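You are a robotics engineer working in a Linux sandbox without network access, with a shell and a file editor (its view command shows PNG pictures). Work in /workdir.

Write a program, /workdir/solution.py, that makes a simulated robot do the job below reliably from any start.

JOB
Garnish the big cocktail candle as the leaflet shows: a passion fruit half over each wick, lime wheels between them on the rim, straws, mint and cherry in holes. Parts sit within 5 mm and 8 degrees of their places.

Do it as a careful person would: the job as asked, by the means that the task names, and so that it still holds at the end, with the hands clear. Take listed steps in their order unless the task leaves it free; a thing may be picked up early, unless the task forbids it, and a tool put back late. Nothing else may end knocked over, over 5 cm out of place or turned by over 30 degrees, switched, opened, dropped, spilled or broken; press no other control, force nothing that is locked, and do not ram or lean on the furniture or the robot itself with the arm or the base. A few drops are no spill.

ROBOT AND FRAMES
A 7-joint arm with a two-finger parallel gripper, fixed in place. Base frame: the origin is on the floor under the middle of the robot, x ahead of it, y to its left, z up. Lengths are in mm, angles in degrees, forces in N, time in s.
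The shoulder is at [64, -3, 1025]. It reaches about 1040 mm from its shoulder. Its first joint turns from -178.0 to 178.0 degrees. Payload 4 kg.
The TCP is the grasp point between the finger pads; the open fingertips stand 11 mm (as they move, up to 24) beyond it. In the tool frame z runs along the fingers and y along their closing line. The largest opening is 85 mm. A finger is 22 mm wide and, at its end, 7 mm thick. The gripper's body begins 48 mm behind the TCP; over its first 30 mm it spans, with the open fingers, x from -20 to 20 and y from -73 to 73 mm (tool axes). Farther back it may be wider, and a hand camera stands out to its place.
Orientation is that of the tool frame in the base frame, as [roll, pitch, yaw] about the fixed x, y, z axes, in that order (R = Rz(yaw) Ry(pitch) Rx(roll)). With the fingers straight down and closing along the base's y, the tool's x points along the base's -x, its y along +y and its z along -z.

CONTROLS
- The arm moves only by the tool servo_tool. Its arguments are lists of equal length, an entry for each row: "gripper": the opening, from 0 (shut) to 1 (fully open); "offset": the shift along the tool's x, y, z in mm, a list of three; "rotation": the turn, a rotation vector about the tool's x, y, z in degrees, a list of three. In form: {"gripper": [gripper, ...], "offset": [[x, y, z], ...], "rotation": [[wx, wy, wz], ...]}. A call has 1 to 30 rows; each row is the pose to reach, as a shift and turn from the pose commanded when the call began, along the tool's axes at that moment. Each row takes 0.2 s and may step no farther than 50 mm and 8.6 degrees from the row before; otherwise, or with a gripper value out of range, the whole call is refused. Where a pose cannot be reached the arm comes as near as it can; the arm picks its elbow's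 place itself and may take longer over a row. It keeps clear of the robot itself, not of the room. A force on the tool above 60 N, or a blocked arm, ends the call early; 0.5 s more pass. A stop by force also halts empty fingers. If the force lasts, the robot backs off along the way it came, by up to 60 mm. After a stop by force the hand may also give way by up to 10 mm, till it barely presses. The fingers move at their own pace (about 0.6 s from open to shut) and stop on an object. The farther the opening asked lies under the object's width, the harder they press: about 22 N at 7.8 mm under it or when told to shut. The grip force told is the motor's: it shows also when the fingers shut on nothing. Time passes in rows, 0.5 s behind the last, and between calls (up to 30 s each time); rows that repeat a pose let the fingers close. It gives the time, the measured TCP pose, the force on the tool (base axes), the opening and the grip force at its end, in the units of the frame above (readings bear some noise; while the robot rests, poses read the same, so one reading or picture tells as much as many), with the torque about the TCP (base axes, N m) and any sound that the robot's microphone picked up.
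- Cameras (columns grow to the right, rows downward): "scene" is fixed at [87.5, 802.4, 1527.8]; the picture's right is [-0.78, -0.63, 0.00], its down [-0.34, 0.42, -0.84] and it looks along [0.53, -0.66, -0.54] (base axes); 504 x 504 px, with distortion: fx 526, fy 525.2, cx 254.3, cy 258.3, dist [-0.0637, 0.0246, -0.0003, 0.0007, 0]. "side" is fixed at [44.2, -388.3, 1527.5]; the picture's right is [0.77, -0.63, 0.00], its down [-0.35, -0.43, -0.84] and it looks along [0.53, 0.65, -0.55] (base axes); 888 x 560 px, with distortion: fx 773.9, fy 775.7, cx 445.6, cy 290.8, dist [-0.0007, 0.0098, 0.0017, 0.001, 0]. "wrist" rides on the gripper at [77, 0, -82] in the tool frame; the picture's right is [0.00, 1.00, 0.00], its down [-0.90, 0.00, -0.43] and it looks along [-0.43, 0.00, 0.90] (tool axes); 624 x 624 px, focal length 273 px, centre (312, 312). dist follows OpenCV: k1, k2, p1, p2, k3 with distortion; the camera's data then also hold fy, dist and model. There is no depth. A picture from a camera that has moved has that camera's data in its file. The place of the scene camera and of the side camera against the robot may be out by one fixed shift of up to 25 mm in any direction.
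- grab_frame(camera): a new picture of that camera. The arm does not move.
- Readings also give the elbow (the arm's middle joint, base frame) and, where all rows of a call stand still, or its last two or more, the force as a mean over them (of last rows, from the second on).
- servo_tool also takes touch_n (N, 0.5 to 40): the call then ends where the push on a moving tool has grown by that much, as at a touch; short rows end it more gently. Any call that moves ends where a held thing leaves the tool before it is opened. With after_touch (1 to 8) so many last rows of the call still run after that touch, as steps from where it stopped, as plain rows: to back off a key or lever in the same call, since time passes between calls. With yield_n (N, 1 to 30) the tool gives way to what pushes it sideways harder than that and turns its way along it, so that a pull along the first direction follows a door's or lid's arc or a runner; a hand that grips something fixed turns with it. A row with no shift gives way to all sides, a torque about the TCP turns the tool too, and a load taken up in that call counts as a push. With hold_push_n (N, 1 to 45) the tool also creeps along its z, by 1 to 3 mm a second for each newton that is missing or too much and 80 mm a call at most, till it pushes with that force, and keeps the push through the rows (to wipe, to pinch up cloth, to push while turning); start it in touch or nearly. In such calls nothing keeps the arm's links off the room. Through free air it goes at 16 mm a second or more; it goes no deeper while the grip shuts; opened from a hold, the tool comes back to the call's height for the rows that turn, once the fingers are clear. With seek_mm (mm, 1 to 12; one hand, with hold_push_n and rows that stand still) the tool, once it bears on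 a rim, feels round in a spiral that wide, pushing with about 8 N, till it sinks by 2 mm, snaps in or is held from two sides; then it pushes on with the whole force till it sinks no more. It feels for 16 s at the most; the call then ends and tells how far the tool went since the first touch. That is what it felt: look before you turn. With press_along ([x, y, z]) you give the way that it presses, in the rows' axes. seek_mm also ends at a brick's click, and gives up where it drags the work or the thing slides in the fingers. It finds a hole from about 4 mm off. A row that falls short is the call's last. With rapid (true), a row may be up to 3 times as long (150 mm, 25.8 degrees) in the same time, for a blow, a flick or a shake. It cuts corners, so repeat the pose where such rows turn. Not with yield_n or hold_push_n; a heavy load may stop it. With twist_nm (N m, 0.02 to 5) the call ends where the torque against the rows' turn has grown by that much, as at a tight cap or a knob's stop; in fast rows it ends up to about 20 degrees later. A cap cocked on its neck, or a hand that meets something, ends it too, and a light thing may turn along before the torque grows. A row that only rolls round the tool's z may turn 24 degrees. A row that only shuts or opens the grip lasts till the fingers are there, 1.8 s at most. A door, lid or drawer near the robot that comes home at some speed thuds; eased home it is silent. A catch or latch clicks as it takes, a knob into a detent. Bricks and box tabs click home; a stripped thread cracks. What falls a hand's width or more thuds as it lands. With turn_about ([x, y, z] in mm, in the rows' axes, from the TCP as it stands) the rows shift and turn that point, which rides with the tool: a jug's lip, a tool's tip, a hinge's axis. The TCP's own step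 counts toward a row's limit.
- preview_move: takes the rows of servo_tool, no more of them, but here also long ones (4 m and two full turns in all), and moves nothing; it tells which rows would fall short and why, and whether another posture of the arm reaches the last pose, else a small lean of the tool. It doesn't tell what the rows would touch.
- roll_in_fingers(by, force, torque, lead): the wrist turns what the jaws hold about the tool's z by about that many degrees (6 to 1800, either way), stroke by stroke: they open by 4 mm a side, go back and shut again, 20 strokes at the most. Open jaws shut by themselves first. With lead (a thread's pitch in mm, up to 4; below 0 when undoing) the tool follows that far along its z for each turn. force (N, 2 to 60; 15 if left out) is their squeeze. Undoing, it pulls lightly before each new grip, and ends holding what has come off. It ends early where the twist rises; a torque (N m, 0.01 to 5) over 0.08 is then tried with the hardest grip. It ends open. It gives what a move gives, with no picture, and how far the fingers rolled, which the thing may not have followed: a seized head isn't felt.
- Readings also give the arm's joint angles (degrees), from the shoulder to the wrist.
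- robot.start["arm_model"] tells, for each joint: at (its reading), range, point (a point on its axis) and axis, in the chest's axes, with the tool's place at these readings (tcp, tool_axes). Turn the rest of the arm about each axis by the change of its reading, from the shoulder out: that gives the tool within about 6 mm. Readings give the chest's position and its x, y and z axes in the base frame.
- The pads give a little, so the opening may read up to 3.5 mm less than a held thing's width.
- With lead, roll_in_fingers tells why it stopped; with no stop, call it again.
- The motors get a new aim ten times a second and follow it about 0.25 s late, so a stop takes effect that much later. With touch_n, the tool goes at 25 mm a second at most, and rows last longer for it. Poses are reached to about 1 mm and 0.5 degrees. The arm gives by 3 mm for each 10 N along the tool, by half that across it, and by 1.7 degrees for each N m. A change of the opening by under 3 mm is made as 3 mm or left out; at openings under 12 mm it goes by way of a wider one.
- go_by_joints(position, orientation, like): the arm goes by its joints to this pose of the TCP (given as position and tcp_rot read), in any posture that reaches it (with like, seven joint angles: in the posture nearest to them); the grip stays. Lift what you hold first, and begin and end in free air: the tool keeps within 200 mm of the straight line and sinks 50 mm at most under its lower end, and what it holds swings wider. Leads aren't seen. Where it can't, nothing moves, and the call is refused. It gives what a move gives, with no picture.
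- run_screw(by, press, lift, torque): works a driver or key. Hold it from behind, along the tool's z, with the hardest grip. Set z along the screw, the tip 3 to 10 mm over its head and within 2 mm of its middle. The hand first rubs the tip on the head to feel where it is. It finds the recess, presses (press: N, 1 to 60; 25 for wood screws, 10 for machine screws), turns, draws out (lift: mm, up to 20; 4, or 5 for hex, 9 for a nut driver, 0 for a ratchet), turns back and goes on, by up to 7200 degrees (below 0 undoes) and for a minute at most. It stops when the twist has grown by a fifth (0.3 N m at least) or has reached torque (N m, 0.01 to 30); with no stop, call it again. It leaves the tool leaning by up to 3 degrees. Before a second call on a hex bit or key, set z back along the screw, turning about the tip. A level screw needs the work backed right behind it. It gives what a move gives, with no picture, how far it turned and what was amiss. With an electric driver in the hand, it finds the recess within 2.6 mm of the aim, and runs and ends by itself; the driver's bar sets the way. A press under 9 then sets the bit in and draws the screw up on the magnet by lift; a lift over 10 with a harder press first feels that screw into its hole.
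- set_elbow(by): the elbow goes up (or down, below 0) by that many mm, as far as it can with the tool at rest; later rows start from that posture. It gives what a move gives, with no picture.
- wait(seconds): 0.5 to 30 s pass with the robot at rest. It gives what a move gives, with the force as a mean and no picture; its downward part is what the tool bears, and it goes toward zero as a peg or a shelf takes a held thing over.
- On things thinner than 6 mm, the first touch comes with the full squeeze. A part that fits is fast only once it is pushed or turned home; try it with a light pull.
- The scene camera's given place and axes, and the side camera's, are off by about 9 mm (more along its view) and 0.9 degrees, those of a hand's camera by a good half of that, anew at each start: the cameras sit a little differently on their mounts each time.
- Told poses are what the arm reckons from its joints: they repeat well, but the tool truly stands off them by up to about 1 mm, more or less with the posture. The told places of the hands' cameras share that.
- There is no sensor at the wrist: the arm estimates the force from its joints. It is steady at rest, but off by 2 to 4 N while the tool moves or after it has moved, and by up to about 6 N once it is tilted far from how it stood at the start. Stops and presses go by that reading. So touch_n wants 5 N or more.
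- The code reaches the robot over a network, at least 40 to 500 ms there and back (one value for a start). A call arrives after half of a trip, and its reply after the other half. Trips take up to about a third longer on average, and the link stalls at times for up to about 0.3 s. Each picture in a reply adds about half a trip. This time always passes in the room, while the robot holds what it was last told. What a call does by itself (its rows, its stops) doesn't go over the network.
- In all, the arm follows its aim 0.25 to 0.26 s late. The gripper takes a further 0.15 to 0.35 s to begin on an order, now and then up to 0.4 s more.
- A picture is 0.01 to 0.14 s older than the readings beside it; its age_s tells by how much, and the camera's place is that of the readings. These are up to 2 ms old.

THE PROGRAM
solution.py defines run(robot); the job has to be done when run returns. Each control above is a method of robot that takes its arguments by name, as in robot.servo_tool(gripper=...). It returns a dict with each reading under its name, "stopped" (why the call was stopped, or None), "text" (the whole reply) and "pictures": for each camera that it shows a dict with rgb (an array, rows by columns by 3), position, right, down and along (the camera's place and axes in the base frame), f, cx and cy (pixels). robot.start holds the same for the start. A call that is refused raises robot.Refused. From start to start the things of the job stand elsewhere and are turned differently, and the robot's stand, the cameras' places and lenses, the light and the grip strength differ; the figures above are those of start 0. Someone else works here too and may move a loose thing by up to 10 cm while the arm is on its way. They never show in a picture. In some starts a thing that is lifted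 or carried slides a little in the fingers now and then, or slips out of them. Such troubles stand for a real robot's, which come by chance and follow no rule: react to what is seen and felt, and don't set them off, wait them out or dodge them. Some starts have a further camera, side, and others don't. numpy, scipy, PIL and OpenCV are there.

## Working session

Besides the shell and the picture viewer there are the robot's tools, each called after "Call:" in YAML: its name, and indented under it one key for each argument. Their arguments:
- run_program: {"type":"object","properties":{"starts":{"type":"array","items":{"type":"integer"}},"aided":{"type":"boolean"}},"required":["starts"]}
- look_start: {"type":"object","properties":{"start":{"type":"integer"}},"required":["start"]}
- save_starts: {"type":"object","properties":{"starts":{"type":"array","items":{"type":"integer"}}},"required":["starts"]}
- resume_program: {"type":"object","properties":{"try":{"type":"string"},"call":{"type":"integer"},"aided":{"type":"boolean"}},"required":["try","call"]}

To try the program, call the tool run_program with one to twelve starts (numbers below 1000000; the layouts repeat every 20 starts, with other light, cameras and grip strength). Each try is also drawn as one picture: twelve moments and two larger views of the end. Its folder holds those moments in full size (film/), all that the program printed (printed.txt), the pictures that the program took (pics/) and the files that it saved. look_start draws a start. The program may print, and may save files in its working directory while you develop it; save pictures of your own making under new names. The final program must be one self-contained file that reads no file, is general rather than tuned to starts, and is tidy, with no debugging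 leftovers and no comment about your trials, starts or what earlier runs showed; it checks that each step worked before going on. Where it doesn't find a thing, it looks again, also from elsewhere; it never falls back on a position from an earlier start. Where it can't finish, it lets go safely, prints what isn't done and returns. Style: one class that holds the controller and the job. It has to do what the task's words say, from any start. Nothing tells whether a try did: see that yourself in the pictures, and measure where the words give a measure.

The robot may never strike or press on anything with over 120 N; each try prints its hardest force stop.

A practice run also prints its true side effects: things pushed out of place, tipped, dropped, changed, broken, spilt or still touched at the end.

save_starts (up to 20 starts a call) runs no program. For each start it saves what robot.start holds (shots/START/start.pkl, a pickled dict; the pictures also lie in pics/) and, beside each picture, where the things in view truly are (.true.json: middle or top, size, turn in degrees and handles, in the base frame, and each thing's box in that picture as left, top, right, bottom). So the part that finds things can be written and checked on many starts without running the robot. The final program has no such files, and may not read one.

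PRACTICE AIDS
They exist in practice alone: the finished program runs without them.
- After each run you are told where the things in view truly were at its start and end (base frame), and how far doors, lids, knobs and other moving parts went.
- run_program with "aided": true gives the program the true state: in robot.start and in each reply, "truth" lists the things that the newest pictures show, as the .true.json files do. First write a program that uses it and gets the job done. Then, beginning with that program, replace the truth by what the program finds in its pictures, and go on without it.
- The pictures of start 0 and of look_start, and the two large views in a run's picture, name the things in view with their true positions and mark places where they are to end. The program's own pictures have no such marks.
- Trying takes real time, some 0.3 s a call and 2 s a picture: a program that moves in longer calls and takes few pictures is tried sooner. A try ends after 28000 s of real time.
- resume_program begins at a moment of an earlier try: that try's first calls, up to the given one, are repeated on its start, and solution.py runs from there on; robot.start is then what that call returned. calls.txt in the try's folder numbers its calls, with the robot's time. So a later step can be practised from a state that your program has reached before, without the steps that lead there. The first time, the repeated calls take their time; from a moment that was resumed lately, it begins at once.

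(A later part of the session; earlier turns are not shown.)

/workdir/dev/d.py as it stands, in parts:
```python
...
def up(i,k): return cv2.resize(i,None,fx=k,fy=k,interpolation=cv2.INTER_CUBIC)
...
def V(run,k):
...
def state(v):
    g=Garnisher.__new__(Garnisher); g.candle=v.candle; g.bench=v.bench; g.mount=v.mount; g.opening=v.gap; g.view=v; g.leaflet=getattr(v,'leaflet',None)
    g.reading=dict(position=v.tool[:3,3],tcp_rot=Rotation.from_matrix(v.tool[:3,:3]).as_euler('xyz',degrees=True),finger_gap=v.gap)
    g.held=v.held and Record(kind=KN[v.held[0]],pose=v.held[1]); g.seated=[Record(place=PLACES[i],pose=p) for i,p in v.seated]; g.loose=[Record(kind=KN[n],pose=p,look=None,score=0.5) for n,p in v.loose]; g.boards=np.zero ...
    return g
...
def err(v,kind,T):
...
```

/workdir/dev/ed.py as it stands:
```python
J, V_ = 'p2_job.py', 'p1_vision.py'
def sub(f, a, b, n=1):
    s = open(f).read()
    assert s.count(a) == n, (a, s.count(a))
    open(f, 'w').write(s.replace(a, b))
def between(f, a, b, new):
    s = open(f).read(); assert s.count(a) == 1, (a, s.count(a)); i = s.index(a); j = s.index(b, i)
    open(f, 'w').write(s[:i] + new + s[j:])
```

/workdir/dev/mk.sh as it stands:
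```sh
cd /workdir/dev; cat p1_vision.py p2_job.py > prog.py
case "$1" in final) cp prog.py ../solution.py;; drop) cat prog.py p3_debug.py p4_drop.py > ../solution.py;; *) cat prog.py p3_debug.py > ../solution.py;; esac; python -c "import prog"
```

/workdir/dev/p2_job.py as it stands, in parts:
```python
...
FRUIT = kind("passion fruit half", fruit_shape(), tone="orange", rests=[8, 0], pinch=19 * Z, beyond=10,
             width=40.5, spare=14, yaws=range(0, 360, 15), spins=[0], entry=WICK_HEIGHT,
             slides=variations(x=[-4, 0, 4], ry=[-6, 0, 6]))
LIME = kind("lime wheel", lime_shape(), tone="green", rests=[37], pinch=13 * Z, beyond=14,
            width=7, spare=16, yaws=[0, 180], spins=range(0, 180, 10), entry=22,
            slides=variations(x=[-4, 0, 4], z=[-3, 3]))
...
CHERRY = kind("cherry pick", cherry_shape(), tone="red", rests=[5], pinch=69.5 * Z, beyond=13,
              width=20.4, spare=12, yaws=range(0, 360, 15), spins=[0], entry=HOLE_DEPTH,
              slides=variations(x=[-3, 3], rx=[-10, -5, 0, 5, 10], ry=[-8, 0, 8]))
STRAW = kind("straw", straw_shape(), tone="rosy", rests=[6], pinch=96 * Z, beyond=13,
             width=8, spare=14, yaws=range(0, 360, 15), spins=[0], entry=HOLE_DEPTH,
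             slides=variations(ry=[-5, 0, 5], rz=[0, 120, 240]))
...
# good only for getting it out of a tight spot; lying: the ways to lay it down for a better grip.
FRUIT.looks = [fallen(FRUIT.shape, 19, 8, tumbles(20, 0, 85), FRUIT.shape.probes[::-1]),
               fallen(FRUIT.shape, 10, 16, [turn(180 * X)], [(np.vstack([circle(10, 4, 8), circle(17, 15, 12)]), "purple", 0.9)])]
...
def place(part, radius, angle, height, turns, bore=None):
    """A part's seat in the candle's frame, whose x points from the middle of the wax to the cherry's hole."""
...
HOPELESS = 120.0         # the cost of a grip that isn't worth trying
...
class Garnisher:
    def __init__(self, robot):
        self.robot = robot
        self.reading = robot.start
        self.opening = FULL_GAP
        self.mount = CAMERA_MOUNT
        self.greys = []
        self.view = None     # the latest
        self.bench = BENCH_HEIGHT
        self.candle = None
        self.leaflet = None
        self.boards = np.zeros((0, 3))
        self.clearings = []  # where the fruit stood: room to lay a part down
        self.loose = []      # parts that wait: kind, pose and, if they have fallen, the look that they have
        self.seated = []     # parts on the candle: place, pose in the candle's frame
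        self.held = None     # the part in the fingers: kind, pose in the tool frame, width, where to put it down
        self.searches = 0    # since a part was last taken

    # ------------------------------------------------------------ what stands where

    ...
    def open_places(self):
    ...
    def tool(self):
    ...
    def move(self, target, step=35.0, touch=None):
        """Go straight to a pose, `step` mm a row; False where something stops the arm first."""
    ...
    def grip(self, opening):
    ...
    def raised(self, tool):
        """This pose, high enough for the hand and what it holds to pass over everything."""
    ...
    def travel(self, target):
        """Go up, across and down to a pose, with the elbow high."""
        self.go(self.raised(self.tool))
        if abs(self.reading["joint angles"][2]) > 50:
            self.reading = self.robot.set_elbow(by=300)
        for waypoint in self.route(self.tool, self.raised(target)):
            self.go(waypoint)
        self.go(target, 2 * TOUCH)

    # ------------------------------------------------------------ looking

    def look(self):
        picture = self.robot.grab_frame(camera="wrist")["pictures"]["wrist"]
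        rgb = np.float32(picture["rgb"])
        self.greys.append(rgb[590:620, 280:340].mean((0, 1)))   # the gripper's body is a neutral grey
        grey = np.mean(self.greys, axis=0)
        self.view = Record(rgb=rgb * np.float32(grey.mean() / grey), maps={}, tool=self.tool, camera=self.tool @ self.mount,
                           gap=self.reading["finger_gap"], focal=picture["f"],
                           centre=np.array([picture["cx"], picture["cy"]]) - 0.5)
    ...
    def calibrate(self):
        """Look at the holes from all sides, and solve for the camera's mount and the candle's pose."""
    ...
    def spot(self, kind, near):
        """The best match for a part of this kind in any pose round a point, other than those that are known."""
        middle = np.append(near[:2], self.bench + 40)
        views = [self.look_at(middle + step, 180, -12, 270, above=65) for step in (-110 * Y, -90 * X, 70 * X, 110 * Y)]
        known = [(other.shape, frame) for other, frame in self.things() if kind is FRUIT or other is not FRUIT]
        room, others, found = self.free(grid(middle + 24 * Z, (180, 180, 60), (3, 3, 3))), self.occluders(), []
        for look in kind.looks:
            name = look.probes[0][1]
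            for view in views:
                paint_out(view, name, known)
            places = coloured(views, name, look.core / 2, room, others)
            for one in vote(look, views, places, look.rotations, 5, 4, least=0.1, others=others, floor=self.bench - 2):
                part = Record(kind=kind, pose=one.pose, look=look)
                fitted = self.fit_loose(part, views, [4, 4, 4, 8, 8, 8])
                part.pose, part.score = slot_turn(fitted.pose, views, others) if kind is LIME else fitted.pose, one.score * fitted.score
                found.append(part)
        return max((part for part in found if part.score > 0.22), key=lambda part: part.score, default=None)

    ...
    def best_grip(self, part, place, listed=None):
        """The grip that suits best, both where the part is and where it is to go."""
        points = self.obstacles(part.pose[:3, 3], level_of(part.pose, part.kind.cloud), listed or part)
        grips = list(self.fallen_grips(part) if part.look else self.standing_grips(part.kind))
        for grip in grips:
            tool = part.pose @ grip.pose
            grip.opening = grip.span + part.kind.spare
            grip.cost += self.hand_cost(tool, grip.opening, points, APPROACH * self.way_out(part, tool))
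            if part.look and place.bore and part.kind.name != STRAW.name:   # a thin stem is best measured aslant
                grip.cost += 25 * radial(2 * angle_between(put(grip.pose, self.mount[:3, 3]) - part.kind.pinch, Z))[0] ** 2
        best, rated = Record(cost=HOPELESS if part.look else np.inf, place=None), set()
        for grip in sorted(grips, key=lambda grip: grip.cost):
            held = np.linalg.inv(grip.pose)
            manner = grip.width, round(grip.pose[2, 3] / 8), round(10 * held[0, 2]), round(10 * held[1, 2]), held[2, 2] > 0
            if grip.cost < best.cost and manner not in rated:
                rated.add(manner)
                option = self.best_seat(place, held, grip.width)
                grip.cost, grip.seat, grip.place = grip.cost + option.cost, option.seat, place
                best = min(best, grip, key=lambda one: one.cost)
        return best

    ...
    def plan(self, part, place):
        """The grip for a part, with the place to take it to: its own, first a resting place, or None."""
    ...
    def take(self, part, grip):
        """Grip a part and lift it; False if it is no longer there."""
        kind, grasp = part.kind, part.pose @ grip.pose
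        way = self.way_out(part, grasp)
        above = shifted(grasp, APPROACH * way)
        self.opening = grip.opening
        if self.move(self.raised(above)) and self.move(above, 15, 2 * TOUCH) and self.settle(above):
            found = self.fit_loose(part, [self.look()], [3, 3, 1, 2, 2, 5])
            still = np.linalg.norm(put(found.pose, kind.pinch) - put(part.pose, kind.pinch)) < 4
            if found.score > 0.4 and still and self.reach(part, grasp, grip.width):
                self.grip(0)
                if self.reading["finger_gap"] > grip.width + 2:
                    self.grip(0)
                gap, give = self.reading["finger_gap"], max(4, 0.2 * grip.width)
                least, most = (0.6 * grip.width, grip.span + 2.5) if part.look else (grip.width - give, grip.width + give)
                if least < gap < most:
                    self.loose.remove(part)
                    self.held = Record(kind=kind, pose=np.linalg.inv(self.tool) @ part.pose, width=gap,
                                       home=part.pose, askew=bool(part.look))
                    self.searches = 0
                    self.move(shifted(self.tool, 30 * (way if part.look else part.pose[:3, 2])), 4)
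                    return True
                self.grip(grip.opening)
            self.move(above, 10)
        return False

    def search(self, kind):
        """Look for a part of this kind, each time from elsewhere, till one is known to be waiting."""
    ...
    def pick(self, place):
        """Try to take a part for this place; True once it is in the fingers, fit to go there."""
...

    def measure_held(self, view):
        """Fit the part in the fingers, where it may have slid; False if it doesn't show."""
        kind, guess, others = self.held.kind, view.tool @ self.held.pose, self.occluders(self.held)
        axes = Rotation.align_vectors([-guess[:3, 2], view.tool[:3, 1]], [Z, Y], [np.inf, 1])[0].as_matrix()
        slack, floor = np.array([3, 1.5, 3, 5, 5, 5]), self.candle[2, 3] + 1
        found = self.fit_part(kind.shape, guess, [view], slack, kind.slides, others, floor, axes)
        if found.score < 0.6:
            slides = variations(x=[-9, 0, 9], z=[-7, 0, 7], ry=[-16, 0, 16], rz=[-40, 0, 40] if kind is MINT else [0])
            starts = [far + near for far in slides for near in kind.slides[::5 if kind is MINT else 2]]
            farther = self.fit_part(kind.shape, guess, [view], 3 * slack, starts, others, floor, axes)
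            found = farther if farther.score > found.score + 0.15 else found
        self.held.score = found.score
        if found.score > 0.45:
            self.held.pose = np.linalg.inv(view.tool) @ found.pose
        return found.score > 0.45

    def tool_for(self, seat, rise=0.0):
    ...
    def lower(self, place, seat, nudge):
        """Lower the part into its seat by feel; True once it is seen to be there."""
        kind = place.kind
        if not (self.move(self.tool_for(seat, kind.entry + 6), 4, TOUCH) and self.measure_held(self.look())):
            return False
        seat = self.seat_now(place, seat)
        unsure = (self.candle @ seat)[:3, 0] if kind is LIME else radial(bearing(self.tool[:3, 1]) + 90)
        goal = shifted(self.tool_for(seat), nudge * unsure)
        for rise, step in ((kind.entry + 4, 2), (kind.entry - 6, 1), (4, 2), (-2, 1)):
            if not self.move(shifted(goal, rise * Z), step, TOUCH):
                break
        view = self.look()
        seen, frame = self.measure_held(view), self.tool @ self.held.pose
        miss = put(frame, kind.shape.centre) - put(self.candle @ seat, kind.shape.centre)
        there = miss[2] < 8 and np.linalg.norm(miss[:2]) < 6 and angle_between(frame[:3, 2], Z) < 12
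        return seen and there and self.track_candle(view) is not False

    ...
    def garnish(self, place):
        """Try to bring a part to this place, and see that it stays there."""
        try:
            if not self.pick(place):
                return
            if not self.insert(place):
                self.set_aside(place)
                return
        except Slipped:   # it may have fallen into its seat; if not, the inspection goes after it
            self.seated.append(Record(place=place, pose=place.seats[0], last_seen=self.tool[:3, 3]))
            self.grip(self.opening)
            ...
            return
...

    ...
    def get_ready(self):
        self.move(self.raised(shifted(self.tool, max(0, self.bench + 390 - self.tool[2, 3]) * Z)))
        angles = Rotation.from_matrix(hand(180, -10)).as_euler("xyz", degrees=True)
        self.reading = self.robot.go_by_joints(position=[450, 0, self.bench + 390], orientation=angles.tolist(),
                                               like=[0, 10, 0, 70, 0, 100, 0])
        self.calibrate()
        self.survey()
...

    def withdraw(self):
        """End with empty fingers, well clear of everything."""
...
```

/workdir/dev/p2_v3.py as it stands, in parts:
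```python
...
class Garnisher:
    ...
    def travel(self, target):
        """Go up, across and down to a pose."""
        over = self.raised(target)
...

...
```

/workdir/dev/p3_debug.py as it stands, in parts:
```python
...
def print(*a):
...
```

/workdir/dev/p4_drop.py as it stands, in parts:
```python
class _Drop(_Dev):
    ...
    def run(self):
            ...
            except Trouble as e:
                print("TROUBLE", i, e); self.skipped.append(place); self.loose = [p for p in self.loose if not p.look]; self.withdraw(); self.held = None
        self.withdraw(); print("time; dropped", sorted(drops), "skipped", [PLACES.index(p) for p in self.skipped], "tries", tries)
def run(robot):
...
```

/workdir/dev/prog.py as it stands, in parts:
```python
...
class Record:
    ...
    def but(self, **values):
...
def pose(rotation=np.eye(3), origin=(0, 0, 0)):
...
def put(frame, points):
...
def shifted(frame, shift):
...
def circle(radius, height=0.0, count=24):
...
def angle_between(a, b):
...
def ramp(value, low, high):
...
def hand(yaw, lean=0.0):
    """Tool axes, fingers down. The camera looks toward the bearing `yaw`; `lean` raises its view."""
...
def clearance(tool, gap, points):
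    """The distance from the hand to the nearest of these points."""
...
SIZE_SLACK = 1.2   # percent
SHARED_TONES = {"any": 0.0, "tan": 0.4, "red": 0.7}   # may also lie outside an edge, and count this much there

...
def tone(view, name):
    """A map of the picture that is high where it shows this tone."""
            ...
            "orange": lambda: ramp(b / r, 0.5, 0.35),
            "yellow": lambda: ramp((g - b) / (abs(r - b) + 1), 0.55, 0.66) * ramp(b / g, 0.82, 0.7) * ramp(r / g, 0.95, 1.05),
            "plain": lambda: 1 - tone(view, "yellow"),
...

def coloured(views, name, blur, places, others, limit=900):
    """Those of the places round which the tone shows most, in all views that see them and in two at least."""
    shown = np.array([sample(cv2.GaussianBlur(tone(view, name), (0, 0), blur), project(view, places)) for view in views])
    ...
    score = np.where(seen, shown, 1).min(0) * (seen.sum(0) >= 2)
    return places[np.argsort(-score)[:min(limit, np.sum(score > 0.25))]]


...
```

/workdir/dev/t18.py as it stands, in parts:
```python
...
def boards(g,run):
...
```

View /workdir/dev/a.png

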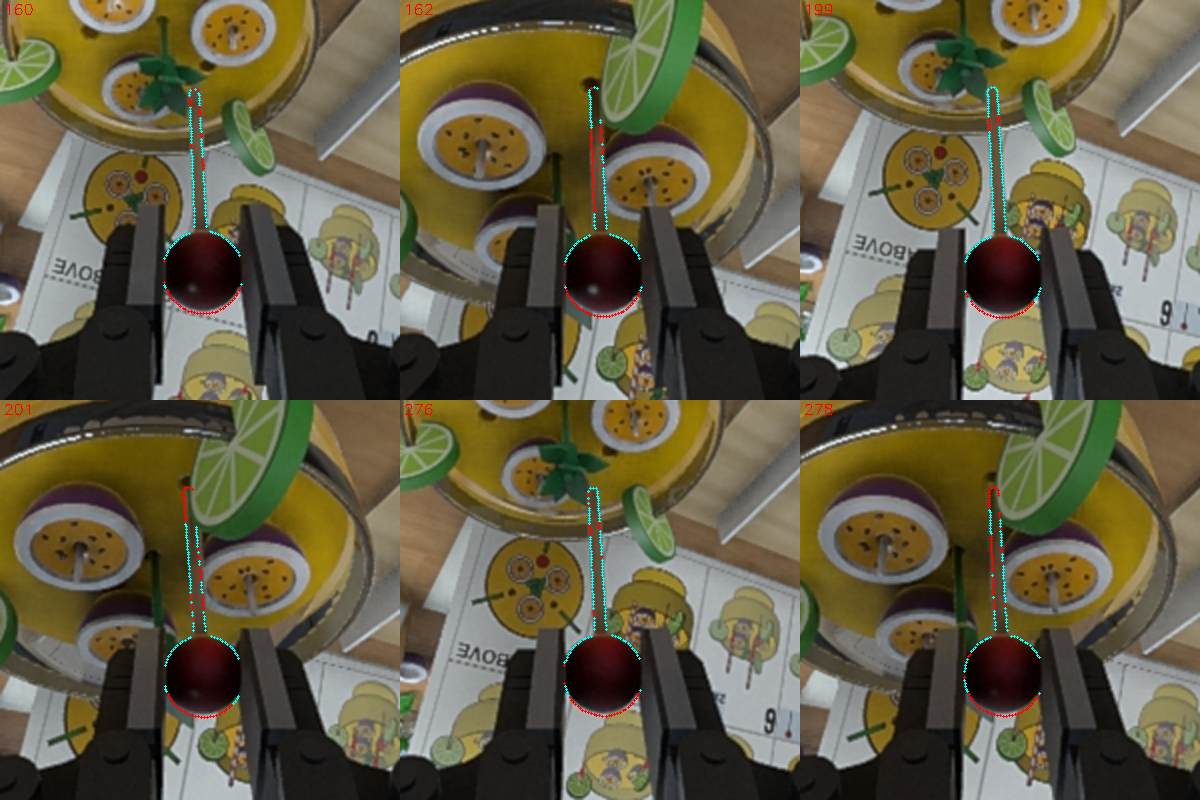

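```bash
cd /workdir/dev && python - <<'EOF'
from ed import *
sub(J, '''        if abs(self.reading["joint angles"][2]) > 50:
            self.reading = self.robot.set_elbow(by=300)
''', '')
sub(J, '''        """Go up, across and down to a pose, with the elbow high."""''', '''        """Go up, across and down to a pose."""''')
sub(J, '''    # ------------------------------------------------------------ looking
''', '''    def go_home(self):
        """Go to a high pose over the bench's edge, and take a plain posture there, with the elbow up."""
        self.move(self.raised(shifted(self.tool, max(0, self.bench + 390 - self.tool[2, 3]) * Z)))
        home = pose(hand(180, -10), [450, 0, self.bench + 390])
        angles = Rotation.from_matrix(home[:3, :3]).as_euler("xyz", degrees=True)
        try:
            self.reading = self.robot.go_by_joints(position=home[:3, 3].tolist(), orientation=angles.tolist(),
                                                   like=[0, 10, 0, 70, 0, 100, 0])
        except self.robot.Refused:
            self.travel(home)

    # ------------------------------------------------------------ looking
''')
between(J, '''        self.move(self.raised(shifted(self.tool, max(0, self.bench + 390 - self.tool[2, 3]) * Z)))
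        angles = Rotation.from_matrix(hand(180''', '        self.calibrate()', '        self.go_home()\n')
sub(J, '''        try:
            if not self.pick(place):''', '''        if abs(self.reading["joint angles"][2]) > 70:   # the elbow has wandered aside
            self.go_home()
        try:
            if not self.pick(place):''')
sub(J, '''    def measure_held(self, view):''', '''    def measure_held(self, view, least=0.45):''')
sub(J, '''        if found.score > 0.45:
            self.held.pose = np.linalg.inv(view.tool) @ found.pose
        return found.score > 0.45
''', '''        if found.score > 0.45:
            self.held.pose = np.linalg.inv(view.tool) @ found.pose
        return found.score > least
''')
sub(J, '''        seen, frame = self.measure_held(view), self.tool @ self.held.pose
''', '''        seen, frame = self.measure_held(view, least=0.22), self.tool @ self.held.pose   # it is in the hand's shade now
''')
sub(J, '''            if part.look and place.bore and part.kind.name != STRAW.name:''', '''            if part.look and grip.cost < HOPELESS:
                grip.cost += HOPELESS * (clearance(tool, grip.width, points) < 0.5)
                grip.cost += 25 * sum(np.linalg.norm(put(tool, -40 * Z) - put(one, -40 * Z)) < 12 for one in self.failed)
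            if part.look and place.bore and part.kind.name != STRAW.name:''')
sub(J, '''        self.searches = 0    # since a part was last taken
''', '''        self.searches = 0    # since a part was last taken
        self.failed = []     # tool poses of the grips that have failed since then
''')
sub(J, '''                    self.searches = 0
''', '''                    self.searches, self.failed = 0, []
''')
sub(J, '''            self.move(above, 10)
        return False
''', '''            self.move(above, 10)
        self.failed.append(grasp)
        return False
''')
sub(V_, '''            "yellow": lambda''', '''            "pulp": lambda: tone(view, "orange") * ramp(cv2.blur(tone(view, "white"), (45, 45)), 0.04, 0.12),
            "ripe": lambda: np.maximum(tone(view, "red"), ramp(g, 34, 20)),
            "yellow": lambda''')
sub(J, '''FRUIT.shape.probes[::-1]),''', '''[(circle(8, 19, 12), "pulp", 0.5), FRUIT.shape.probes[0]]),''')
sub(J, '''coloured(views, name, look.core / 2, room, others)''', '''coloured(views, name, look.core / 2, room, others)[:max(900, 10 ** 6 // len(look.rotations))]''')
sub(V_, '''def coloured(views, name, blur, places, others, limit=900):
    """Those of the places round which the tone shows most, in all views that see them and in two at least."""''', '''def coloured(views, name, blur, places, others):
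    """The places round which the tone shows in all views that see them, and in two at least; the best first."""''')
sub(V_, '''[:min(limit, np.sum(score > 0.25))]]''', '''[:np.sum(score > 0.25)]]''')
sub(V_, '''"red": 0.7}''', '''"red": 0.7, "ripe": 0.7}''')
EOF
sed -i 's/g.boards=np.zeros((0,3)); g.clearings=\[\]/g.boards=np.zeros((0,3)); g.clearings=[]; g.failed=[]/' d.py
sh mk.sh drop; cat > t28.py <<'EOF'
from t18 import *
for run,k,kind,P in (('018_start49',29,FRUIT,[551,108,1061]),('015_start52',20,FRUIT,[604,8,1055]),('015_start41',43,FRUIT,[631,277,929]),('015_start48',26,FRUIT,[559,220,930]),('015_start41',79,LIME,[634,-97,995]),('018_start49',247,LIME,[506,50,992])):
    vs=[V(run,i) for i in range(k-3,k+1)]; g=state(vs[0]); g.held=None; boards(g,run); it=iter(vs); g.look_at=lambda *a,**k: next(it); t=time.time(); f=g.spot(kind,np.array(P,float)); t=time.time()-t
    print(run,k,'%.0fs'%t,f and ('%.2f'%f.score,err(vs[-1],kind,f.pose),angle_between(f.pose[:3,2],Z)))
    if f and kind is LIME:
        g.loose.append(f); pl=[p for p in g.open_places() if p.kind is kind][0]; G=g.plan(f,pl); print('  cost %.0f'%G.cost,G.place and (G.place is pl,G.width,G.pose[:3,3],angle_between((f.pose@G.pose)[:3,2],-Z)))
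EOF
python t28.py
cat > t26.py <<'EOF'
from d import *
base=CHERRY.shape
def variant(stick,ball): return base.but(solids=[(base.solids[0][0],stick),(base.solids[1][0],ball)])
seqs=[]
for d_ in sorted(glob.glob('/workdir/runs/01[01458]_*')):
    run=d_.split('/')[-1]; L=open(d_+'/log.txt').read(); import re
    for blk in re.findall(r'examine v\d+ c\d+ t=\d+ cherry.*?(?=examine|\Z)',L,re.S):
        ks=[int(k) for k in re.findall(r'held v(\d+)',blk)][:4]
        if len(ks)==4: seqs.append((run,ks))
R={}
for run,ks in seqs:
  vs=[V(run,k) for k in ks]
  for ba in ('red','ripe'):
    held=None; CHERRY.shape=variant('tan',ba); o=[]
    for v in vs:
        g=state(v); g.held=held=held or g.held; g.measure_held(v); T=v.tool@held.pose; o.append((held.score,np.linalg.norm(err(v,held.kind,T)[:2])))
    R.setdefault(ba,[]).append(o)
for ba,o in R.items():
    o=np.array(o); print(ba,len(o),'score min',o[...,0].min(0),'mean',o[...,0].mean(0),'err mean',o[...,1].mean(0),'worst at v3',np.sort(o[:,2,1])[-6:])
EOF
python t26.py
```

```text
018_start49 29 3s ('0.79', array([-0.59,  0.64, -1.04]), np.float64(1.3362817417302328))
015_start52 20 3s ('0.76', array([-0.12,  0.51, -0.56]), np.float64(1.9541900303328608))
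015_start41 43 2s ('0.84', array([ 0.11, -1.01,  1.76]), np.float64(1.2011142892602518))
015_start48 26 1s ('0.83', array([ 0.15, -0.67, -0.07]), np.float64(0.20856428019245352))
015_start41 79 5s ('0.65', array([ 0.53, -0.01,  1.29]), np.float64(77.71726331407552))
  cost 61 (False, 48, array([-9.68, 16.14, -2.59]), np.float64(23.892088301546185))
018_start49 247 5s ('0.68', array([-0.43,  0.3 , -1.46]), np.float64(77.00301621787163))
  cost 81 (False, 48, array([-11.84,  11.18,   0.  ]), np.float64(19.749214610037335))
red 31 score min [0.58 0.53 0.52 0.33] mean [0.8  0.78 0.77 0.75] err mean [1.25 1.46 1.59 1.3 ] worst at v3 [2.47 2.47 2.62 2.64 2.83 4.31]
ripe 31 score min [0.62 0.58 0.55 0.4 ] mean [0.8  0.8  0.79 0.78] err mean [1.47 1.53 1.75 1.41] worst at v3 [2.31 2.59 2.65 2.68 2.7  2.84]
```

```bash
cd /workdir/dev && python - <<'EOF'
from ed import *
sub(V_, '''            "ripe": lambda: np.maximum(tone(view, "red"), ramp(g, 34, 20)),
''', '')
sub(V_, ''', "ripe": 0.7}''', '}')
sub('p4_drop.py', '''self.withdraw(); self.held = None
''', '''self.withdraw(); self.held = None; break
''')
EOF
sh mk.sh drop; cat > dl.sh <<'EOF'
# usage: dl.sh run_start first_drop_index
grep -nE "^(DROP|spot|plan|TROUBLE|  take False|survey|   SHORT c[0-9]+ [0-9][0-9]|Trace|  File|   MOVED)" /workdir/runs/$1/log.txt | sed -E "s/passion fruit half/fruit/; s/array//g; s/ +/ /g; s/'//g; s/(take \w+ \S+ \S+).*/\1/; /plan/s/, \(\[.*//" | cut -c1-110 | awk -v k=$2 '/DROP/{n++} n==k'
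EOF
```

```text
(no output)
```

Call:
run_program:
  starts: [50,51,53,54,55,56]
  aided: true

```text
start 50: the program ran to its end; ended at 1561 s after 866 calls; force stops 0; side effects: none; picture: runs/019_start50/film.png
truly, at the start (base frame, mm): big cocktail candle middle [454.0, 30.0, 956.0], turned -89.0 degrees; passion fruit half middle [414.0, 275.0, 919.0], turned -90.0 degrees; passion fruit half middle [480.0, 275.0, 919.0], turned -90.0 degrees; passion fruit half middle [546.0, 275.0, 919.0], turned -90.0 degrees; lime wheel middle [422.0, 185.0, 937.0], turned -90.0 degrees; lime wheel middle [480.0, 185.0, 937.0], turned -90.0 degrees; lime wheel middle [538.0, 185.0, 937.0], turned -90.0 degrees; striped wax straw middle [538.0, -181.0, 961.0], turned -107.0 degrees; striped wax straw middle [515.0, -257.0, 961.0], turned -107.0 degrees; cherry pick middle [436.0, -235.0, 946.0], turned -107.0 degrees; mint sprig middle [459.0, -158.0, 955.0], turned -107.0 degrees; pick board middle [488.0, -207.0, 915.0], turned -107.0 degrees; fruit board middle [480.0, 230.0, 917.0], turned -90.0 degrees
truly, at the end (base frame, mm): big cocktail candle middle [453.0, 30.0, 956.0], turned -89.0 degrees; passion fruit half middle [436.0, -1.0, 989.0], turned -21.0 degrees; passion fruit half middle [489.0, 30.0, 989.0], turned 143.0 degrees; passion fruit half middle [434.0, 61.0, 989.0], turned -58.0 degrees; lime wheel middle [492.0, 97.0, 1005.0], turned 60.0 degrees; lime wheel middle [493.0, -36.0, 1005.0], turned -60.0 degrees; lime wheel middle [376.0, 28.0, 1005.0], turned 1.0 degrees; striped wax straw middle [473.0, 64.0, 1005.0], turned -152.0 degrees; striped wax straw middle [474.0, -5.0, 1005.0], turned -119.0 degrees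; cherry pick middle [415.0, 29.0, 990.0], turned -81.0 degrees; mint sprig middle [453.0, 31.0, 999.0], turned 123.0 degrees; fruit board middle [480.0, 229.0, 917.0], turned -90.0 degrees; pick board middle [488.0, -207.0, 915.0], turned -107.0 degrees; garnish leaflet middle [710.0, 215.0, 1033.0], turned -90.0 degrees; steel pouring jug middle [809.0, -66.0, 978.0], turned 38.0 degrees
truly, parts that move: kitchen scale tare button slides from 0 (shut) to 2 (open) mm: -0 at the start, -0 to -0 on the way, -0 at the end
time; dropped [2, 3, 6, 7, 8] skipped [] tries [1, 1, 3, 2, 1, 1, 3, 2, 2, 1]
time 1560.5 calls 866 pictures 199

start 51: the program ran to its end; ended at 1198 s after 768 calls; force stops 0; side effects: none; picture: runs/019_start51/film.png
truly, at the start (base frame, mm): big cocktail candle middle [475.0, 28.0, 956.0], turned -95.0 degrees; passion fruit half middle [414.0, 275.0, 919.0], turned -90.0 degrees; passion fruit half middle [480.0, 275.0, 919.0], turned -90.0 degrees; passion fruit half middle [546.0, 275.0, 919.0], turned -90.0 degrees; lime wheel middle [422.0, 185.0, 937.0], turned -90.0 degrees; lime wheel middle [480.0, 185.0, 937.0], turned -90.0 degrees; lime wheel middle [538.0, 185.0, 937.0], turned -90.0 degrees; striped wax straw middle [544.0, -200.0, 961.0], turned -103.0 degrees; striped wax straw middle [526.0, -278.0, 961.0], turned -103.0 degrees; cherry pick middle [446.0, -260.0, 946.0], turned -103.0 degrees; mint sprig middle [464.0, -182.0, 955.0], turned -103.0 degrees; fruit board middle [480.0, 230.0, 917.0], turned -90.0 degrees; garnish leaflet middle [710.0, 215.0, 1033.0], turned -90.0 degrees
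truly, at the end (base frame, mm): big cocktail candle middle [475.0, 28.0, 956.0], turned -95.0 degrees; passion fruit half middle [454.0, -1.0, 989.0], turned -5.0 degrees; passion fruit half middle [511.0, 25.0, 989.0], turned -138.0 degrees; passion fruit half middle [460.0, 60.0, 989.0], turned -173.0 degrees; lime wheel middle [508.0, -42.0, 1005.0], turned -67.0 degrees; lime wheel middle [519.0, 91.0, 1005.0], turned 55.0 degrees; lime wheel middle [398.0, 34.0, 1005.0], turned -6.0 degrees; striped wax straw middle [493.0, -8.0, 1005.0], turned 29.0 degrees; striped wax straw middle [498.0, 61.0, 1005.0], turned -104.0 degrees; cherry pick middle [436.0, 31.0, 990.0], turned 158.0 degrees; mint sprig middle [480.0, 28.0, 998.0], turned -5.0 degrees; fruit board middle [480.0, 230.0, 917.0], turned -90.0 degrees; garnish leaflet middle [710.0, 215.0, 1033.0], turned -90.0 degrees; pick board middle [496.0, -235.0, 915.0], turned -105.0 degrees; steel pouring jug middle [809.0, -66.0, 978.0], turned 38.0 degrees
truly, parts that move: kitchen scale tare button slides from 0 (shut) to 2 (open) mm: -0 at the start, -0 to -0 on the way, -0 at the end
time; dropped [0, 3, 6, 7, 8] skipped [] tries [2, 1, 1, 1, 1, 1, 3, 3, 4, 1]
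time 1197.8 calls 768 pictures 179

start 53: the program ran to its end; ended at 249 s after 143 calls; force stops 0; side effects: none; picture: runs/019_start53/film.png
truly, at the start (base frame, mm): big cocktail candle middle [555.0, 14.0, 956.0], turned 180.0 degrees; passion fruit half middle [527.0, 298.0, 919.0], turned -94.0 degrees; passion fruit half middle [592.0, 293.0, 919.0], turned -94.0 degrees; passion fruit half middle [658.0, 288.0, 919.0], turned -94.0 degrees; lime wheel middle [528.0, 207.0, 937.0], turned -94.0 degrees; lime wheel middle [586.0, 203.0, 937.0], turned -94.0 degrees; lime wheel middle [644.0, 199.0, 937.0], turned -94.0 degrees; striped wax straw middle [623.0, -180.0, 961.0], turned -95.0 degrees; striped wax straw middle [616.0, -260.0, 961.0], turned -95.0 degrees; cherry pick middle [535.0, -254.0, 946.0], turned -95.0 degrees; mint sprig middle [542.0, -174.0, 955.0], turned -95.0 degrees
truly, at the end (base frame, mm): big cocktail candle middle [555.0, 14.0, 956.0], turned 180.0 degrees; passion fruit half middle [524.0, 31.0, 989.0], turned -124.0 degrees; passion fruit half middle [583.0, 70.0, 996.0], turned 21.0 degrees; passion fruit half middle [554.0, -22.0, 989.0], turned -4.0 degrees; lime wheel middle [528.0, 207.0, 937.0], turned -94.0 degrees; lime wheel middle [586.0, 203.0, 937.0], turned -94.0 degrees; lime wheel middle [644.0, 199.0, 937.0], turned -94.0 degrees; striped wax straw middle [623.0, -180.0, 961.0], turned -95.0 degrees; striped wax straw middle [616.0, -260.0, 961.0], turned -95.0 degrees; cherry pick middle [535.0, -254.0, 946.0], turned -95.0 degrees; mint sprig middle [542.0, -174.0, 955.0], turned -95.0 degrees; garnish leaflet middle [810.0, 215.0, 1033.0], turned -90.0 degrees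; fruit board middle [589.0, 248.0, 917.0], turned -94.0 degrees; steel pouring jug middle [909.0, -66.0, 978.0], turned 38.0 degrees; cardboard wick holder middle [1058.0, 184.0, 1066.0], turned -90.0 degrees; cocktail glass candle middle [1056.0, 183.0, 1003.0], turned -90.0 degrees
truly, parts that move: kitchen scale tare button slides from 0 (shut) to 2 (open) mm: -0 at the start, -0 to -0 on the way, -0 at the end
time; dropped [2, 4, 6, 7, 9] skipped [2] tries [1, 1, 2, 0, 0, 0, 0, 0, 0, 0]
time 248.7 calls 143 pictures 40

start 54: the program ran to its end; ended at 572 s after 356 calls; force stops 0; side effects: none; picture: runs/019_start54/film.png
truly, at the start (base frame, mm): big cocktail candle middle [568.0, 77.0, 956.0], turned -93.0 degrees; passion fruit half middle [514.0, 375.0, 919.0], turned -90.0 degrees; passion fruit half middle [580.0, 375.0, 919.0], turned -90.0 degrees; passion fruit half middle [665.0, 394.0, 919.0], turned -68.0 degrees; lime wheel middle [522.0, 285.0, 937.0], turned -90.0 degrees; lime wheel middle [580.0, 285.0, 937.0], turned -90.0 degrees; lime wheel middle [638.0, 285.0, 937.0], turned -90.0 degrees; striped wax straw middle [637.0, -101.0, 961.0], turned -95.0 degrees; striped wax straw middle [630.0, -180.0, 961.0], turned -95.0 degrees; cherry pick middle [549.0, -174.0, 946.0], turned -95.0 degrees; mint sprig middle [556.0, -94.0, 955.0], turned -95.0 degrees; pick board middle [594.0, -137.0, 915.0], turned -95.0 degrees; fruit board middle [580.0, 330.0, 917.0], turned -90.0 degrees
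truly, at the end (base frame, mm): big cocktail candle middle [570.0, 78.0, 956.0], turned -93.0 degrees; passion fruit half middle [607.0, 75.0, 989.0], turned -165.0 degrees; passion fruit half middle [549.0, 48.0, 989.0], turned -30.0 degrees; passion fruit half middle [553.0, 108.0, 989.0], turned -88.0 degrees; lime wheel middle [614.0, 143.0, 1005.0], turned 63.0 degrees; lime wheel middle [492.0, 84.0, 1005.0], turned -8.0 degrees; lime wheel middle [607.0, 9.0, 1005.0], turned -69.0 degrees; striped wax straw middle [637.0, -100.0, 961.0], turned -95.0 degrees; striped wax straw middle [630.0, -180.0, 961.0], turned -95.0 degrees; cherry pick middle [549.0, -174.0, 946.0], turned -95.0 degrees; mint sprig middle [572.0, 48.0, 989.0], turned -38.0 degrees; fruit board middle [580.0, 330.0, 917.0], turned -90.0 degrees; garnish leaflet middle [810.0, 315.0, 1033.0], turned -90.0 degrees; pick board middle [594.0, -136.0, 915.0], turned -95.0 degrees
truly, parts that move: kitchen scale tare button slides from 0 (shut) to 2 (open) mm: -0 at the start, -0 to -0 on the way, -0 at the end
time; dropped [2, 3, 6, 7, 8] skipped [6] tries [1, 1, 2, 1, 1, 1, 3, 0, 0, 0]
time 571.9 calls 356 pictures 87

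start 55: the program ran to its end; ended at 1343 s after 849 calls; force stops 0; side effects: none; picture: runs/019_start55/film.png
truly, at the start (base frame, mm): big cocktail candle middle [530.0, -52.0, 956.0], turned -69.0 degrees; passion fruit half middle [464.0, 244.0, 919.0], turned -90.0 degrees; passion fruit half middle [530.0, 244.0, 919.0], turned -90.0 degrees; passion fruit half middle [596.0, 244.0, 919.0], turned -90.0 degrees; lime wheel middle [473.0, 154.0, 937.0], turned -90.0 degrees; lime wheel middle [531.0, 154.0, 937.0], turned -90.0 degrees; lime wheel middle [589.0, 154.0, 937.0], turned -90.0 degrees; striped wax straw middle [574.0, -209.0, 961.0], turned -90.0 degrees; striped wax straw middle [575.0, -289.0, 961.0], turned -90.0 degrees; cherry pick middle [493.0, -291.0, 946.0], turned -90.0 degrees; mint sprig middle [492.0, -211.0, 955.0], turned -90.0 degrees; pick board middle [534.0, -250.0, 915.0], turned -90.0 degrees
truly, at the end (base frame, mm): big cocktail candle middle [530.0, -52.0, 956.0], turned -69.0 degrees; passion fruit half middle [525.0, -88.0, 989.0], turned -32.0 degrees; passion fruit half middle [502.0, -30.0, 989.0], turned 173.0 degrees; passion fruit half middle [563.0, -40.0, 989.0], turned 179.0 degrees; lime wheel middle [590.0, -100.0, 1005.0], turned 140.0 degrees; lime wheel middle [544.0, 24.0, 1005.0], turned -101.0 degrees; lime wheel middle [458.0, -79.0, 1005.0], turned -160.0 degrees; striped wax straw middle [536.0, -13.0, 1005.0], turned -83.0 degrees; striped wax straw middle [562.0, -78.0, 1005.0], turned 63.0 degrees; cherry pick middle [494.0, -67.0, 990.0], turned -99.0 degrees; mint sprig middle [528.0, -55.0, 998.0], turned -100.0 degrees; pick board middle [534.0, -249.0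, 915.0], turned -90.0 degrees; garnish leaflet middle [760.0, 165.0, 1033.0], turned -90.0 degrees; fruit board middle [529.0, 198.0, 917.0], turned -89.0 degrees; steel pouring jug middle [859.0, -116.0, 978.0], turned 38.0 degrees; waxy teaspoon middle [771.0, -275.0, 907.0], turned -1.0 degrees
truly, parts that move: kitchen scale tare button slides from 0 (shut) to 2 (open) mm: -0 at the start, -0 to -0 on the way, -0 at the end
time; dropped [1, 3, 6, 7, 8] skipped [] tries [1, 4, 1, 2, 1, 1, 4, 3, 2, 1]
time 1342.6 calls 849 pictures 197

start 56: the program ran to its end; ended at 1259 s after 825 calls; force stops 0; side effects: none; picture: runs/019_start56/film.png
truly, at the start (base frame, mm): big cocktail candle middle [428.0, 2.0, 956.0], turned 38.0 degrees; passion fruit half middle [359.0, 293.0, 919.0], turned -88.0 degrees; passion fruit half middle [425.0, 295.0, 919.0], turned -88.0 degrees; passion fruit half middle [491.0, 297.0, 919.0], turned -88.0 degrees; lime wheel middle [369.0, 203.0, 937.0], turned -88.0 degrees; lime wheel middle [427.0, 205.0, 937.0], turned -88.0 degrees; lime wheel middle [485.0, 207.0, 937.0], turned -88.0 degrees; striped wax straw middle [479.0, -192.0, 961.0], turned -88.0 degrees; striped wax straw middle [482.0, -272.0, 961.0], turned -88.0 degrees; cherry pick middle [400.0, -277.0, 946.0], turned -88.0 degrees; mint sprig middle [397.0, -197.0, 955.0], turned -88.0 degrees; fruit board middle [426.0, 250.0, 917.0], turned -88.0 degrees; garnish leaflet middle [660.0, 215.0, 1033.0], turned -90.0 degrees
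truly, at the end (base frame, mm): big cocktail candle middle [428.0, 2.0, 956.0], turned 38.0 degrees; passion fruit half middle [463.0, 7.0, 989.0], turned -61.0 degrees; passion fruit half middle [414.0, -31.0, 989.0], turned 0.0 degrees; passion fruit half middle [405.0, 30.0, 989.0], turned -167.0 degrees; lime wheel middle [350.0, -8.0, 1005.0], turned 8.0 degrees; lime wheel middle [457.0, 73.0, 1005.0], turned 67.0 degrees; lime wheel middle [476.0, -59.0, 1005.0], turned -51.0 degrees; striped wax straw middle [388.0, -5.0, 1005.0], turned -17.0 degrees; striped wax straw middle [442.0, 39.0, 1005.0], turned -93.0 degrees; cherry pick middle [453.0, -31.0, 990.0], turned -59.0 degrees; mint sprig middle [429.0, 3.0, 998.0], turned 6.0 degrees; pick board middle [440.0, -234.0, 915.0], turned -88.0 degrees; garnish leaflet middle [660.0, 215.0, 1033.0], turned -90.0 degrees; fruit board middle [422.0, 247.0, 917.0], turned -88.0 degrees; steel pouring jug middle [759.0, -66.0, 978.0], turned 38.0 degrees
truly, parts that move: kitchen scale tare button slides from 0 (shut) to 2 (open) mm: -0 at the start, -0 to -0 on the way, -0 at the end
time; dropped [0, 5, 6, 7, 9] skipped [] tries [4, 1, 1, 1, 1, 3, 3, 3, 1, 2]
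time 1259.3 calls 825 pictures 201
```

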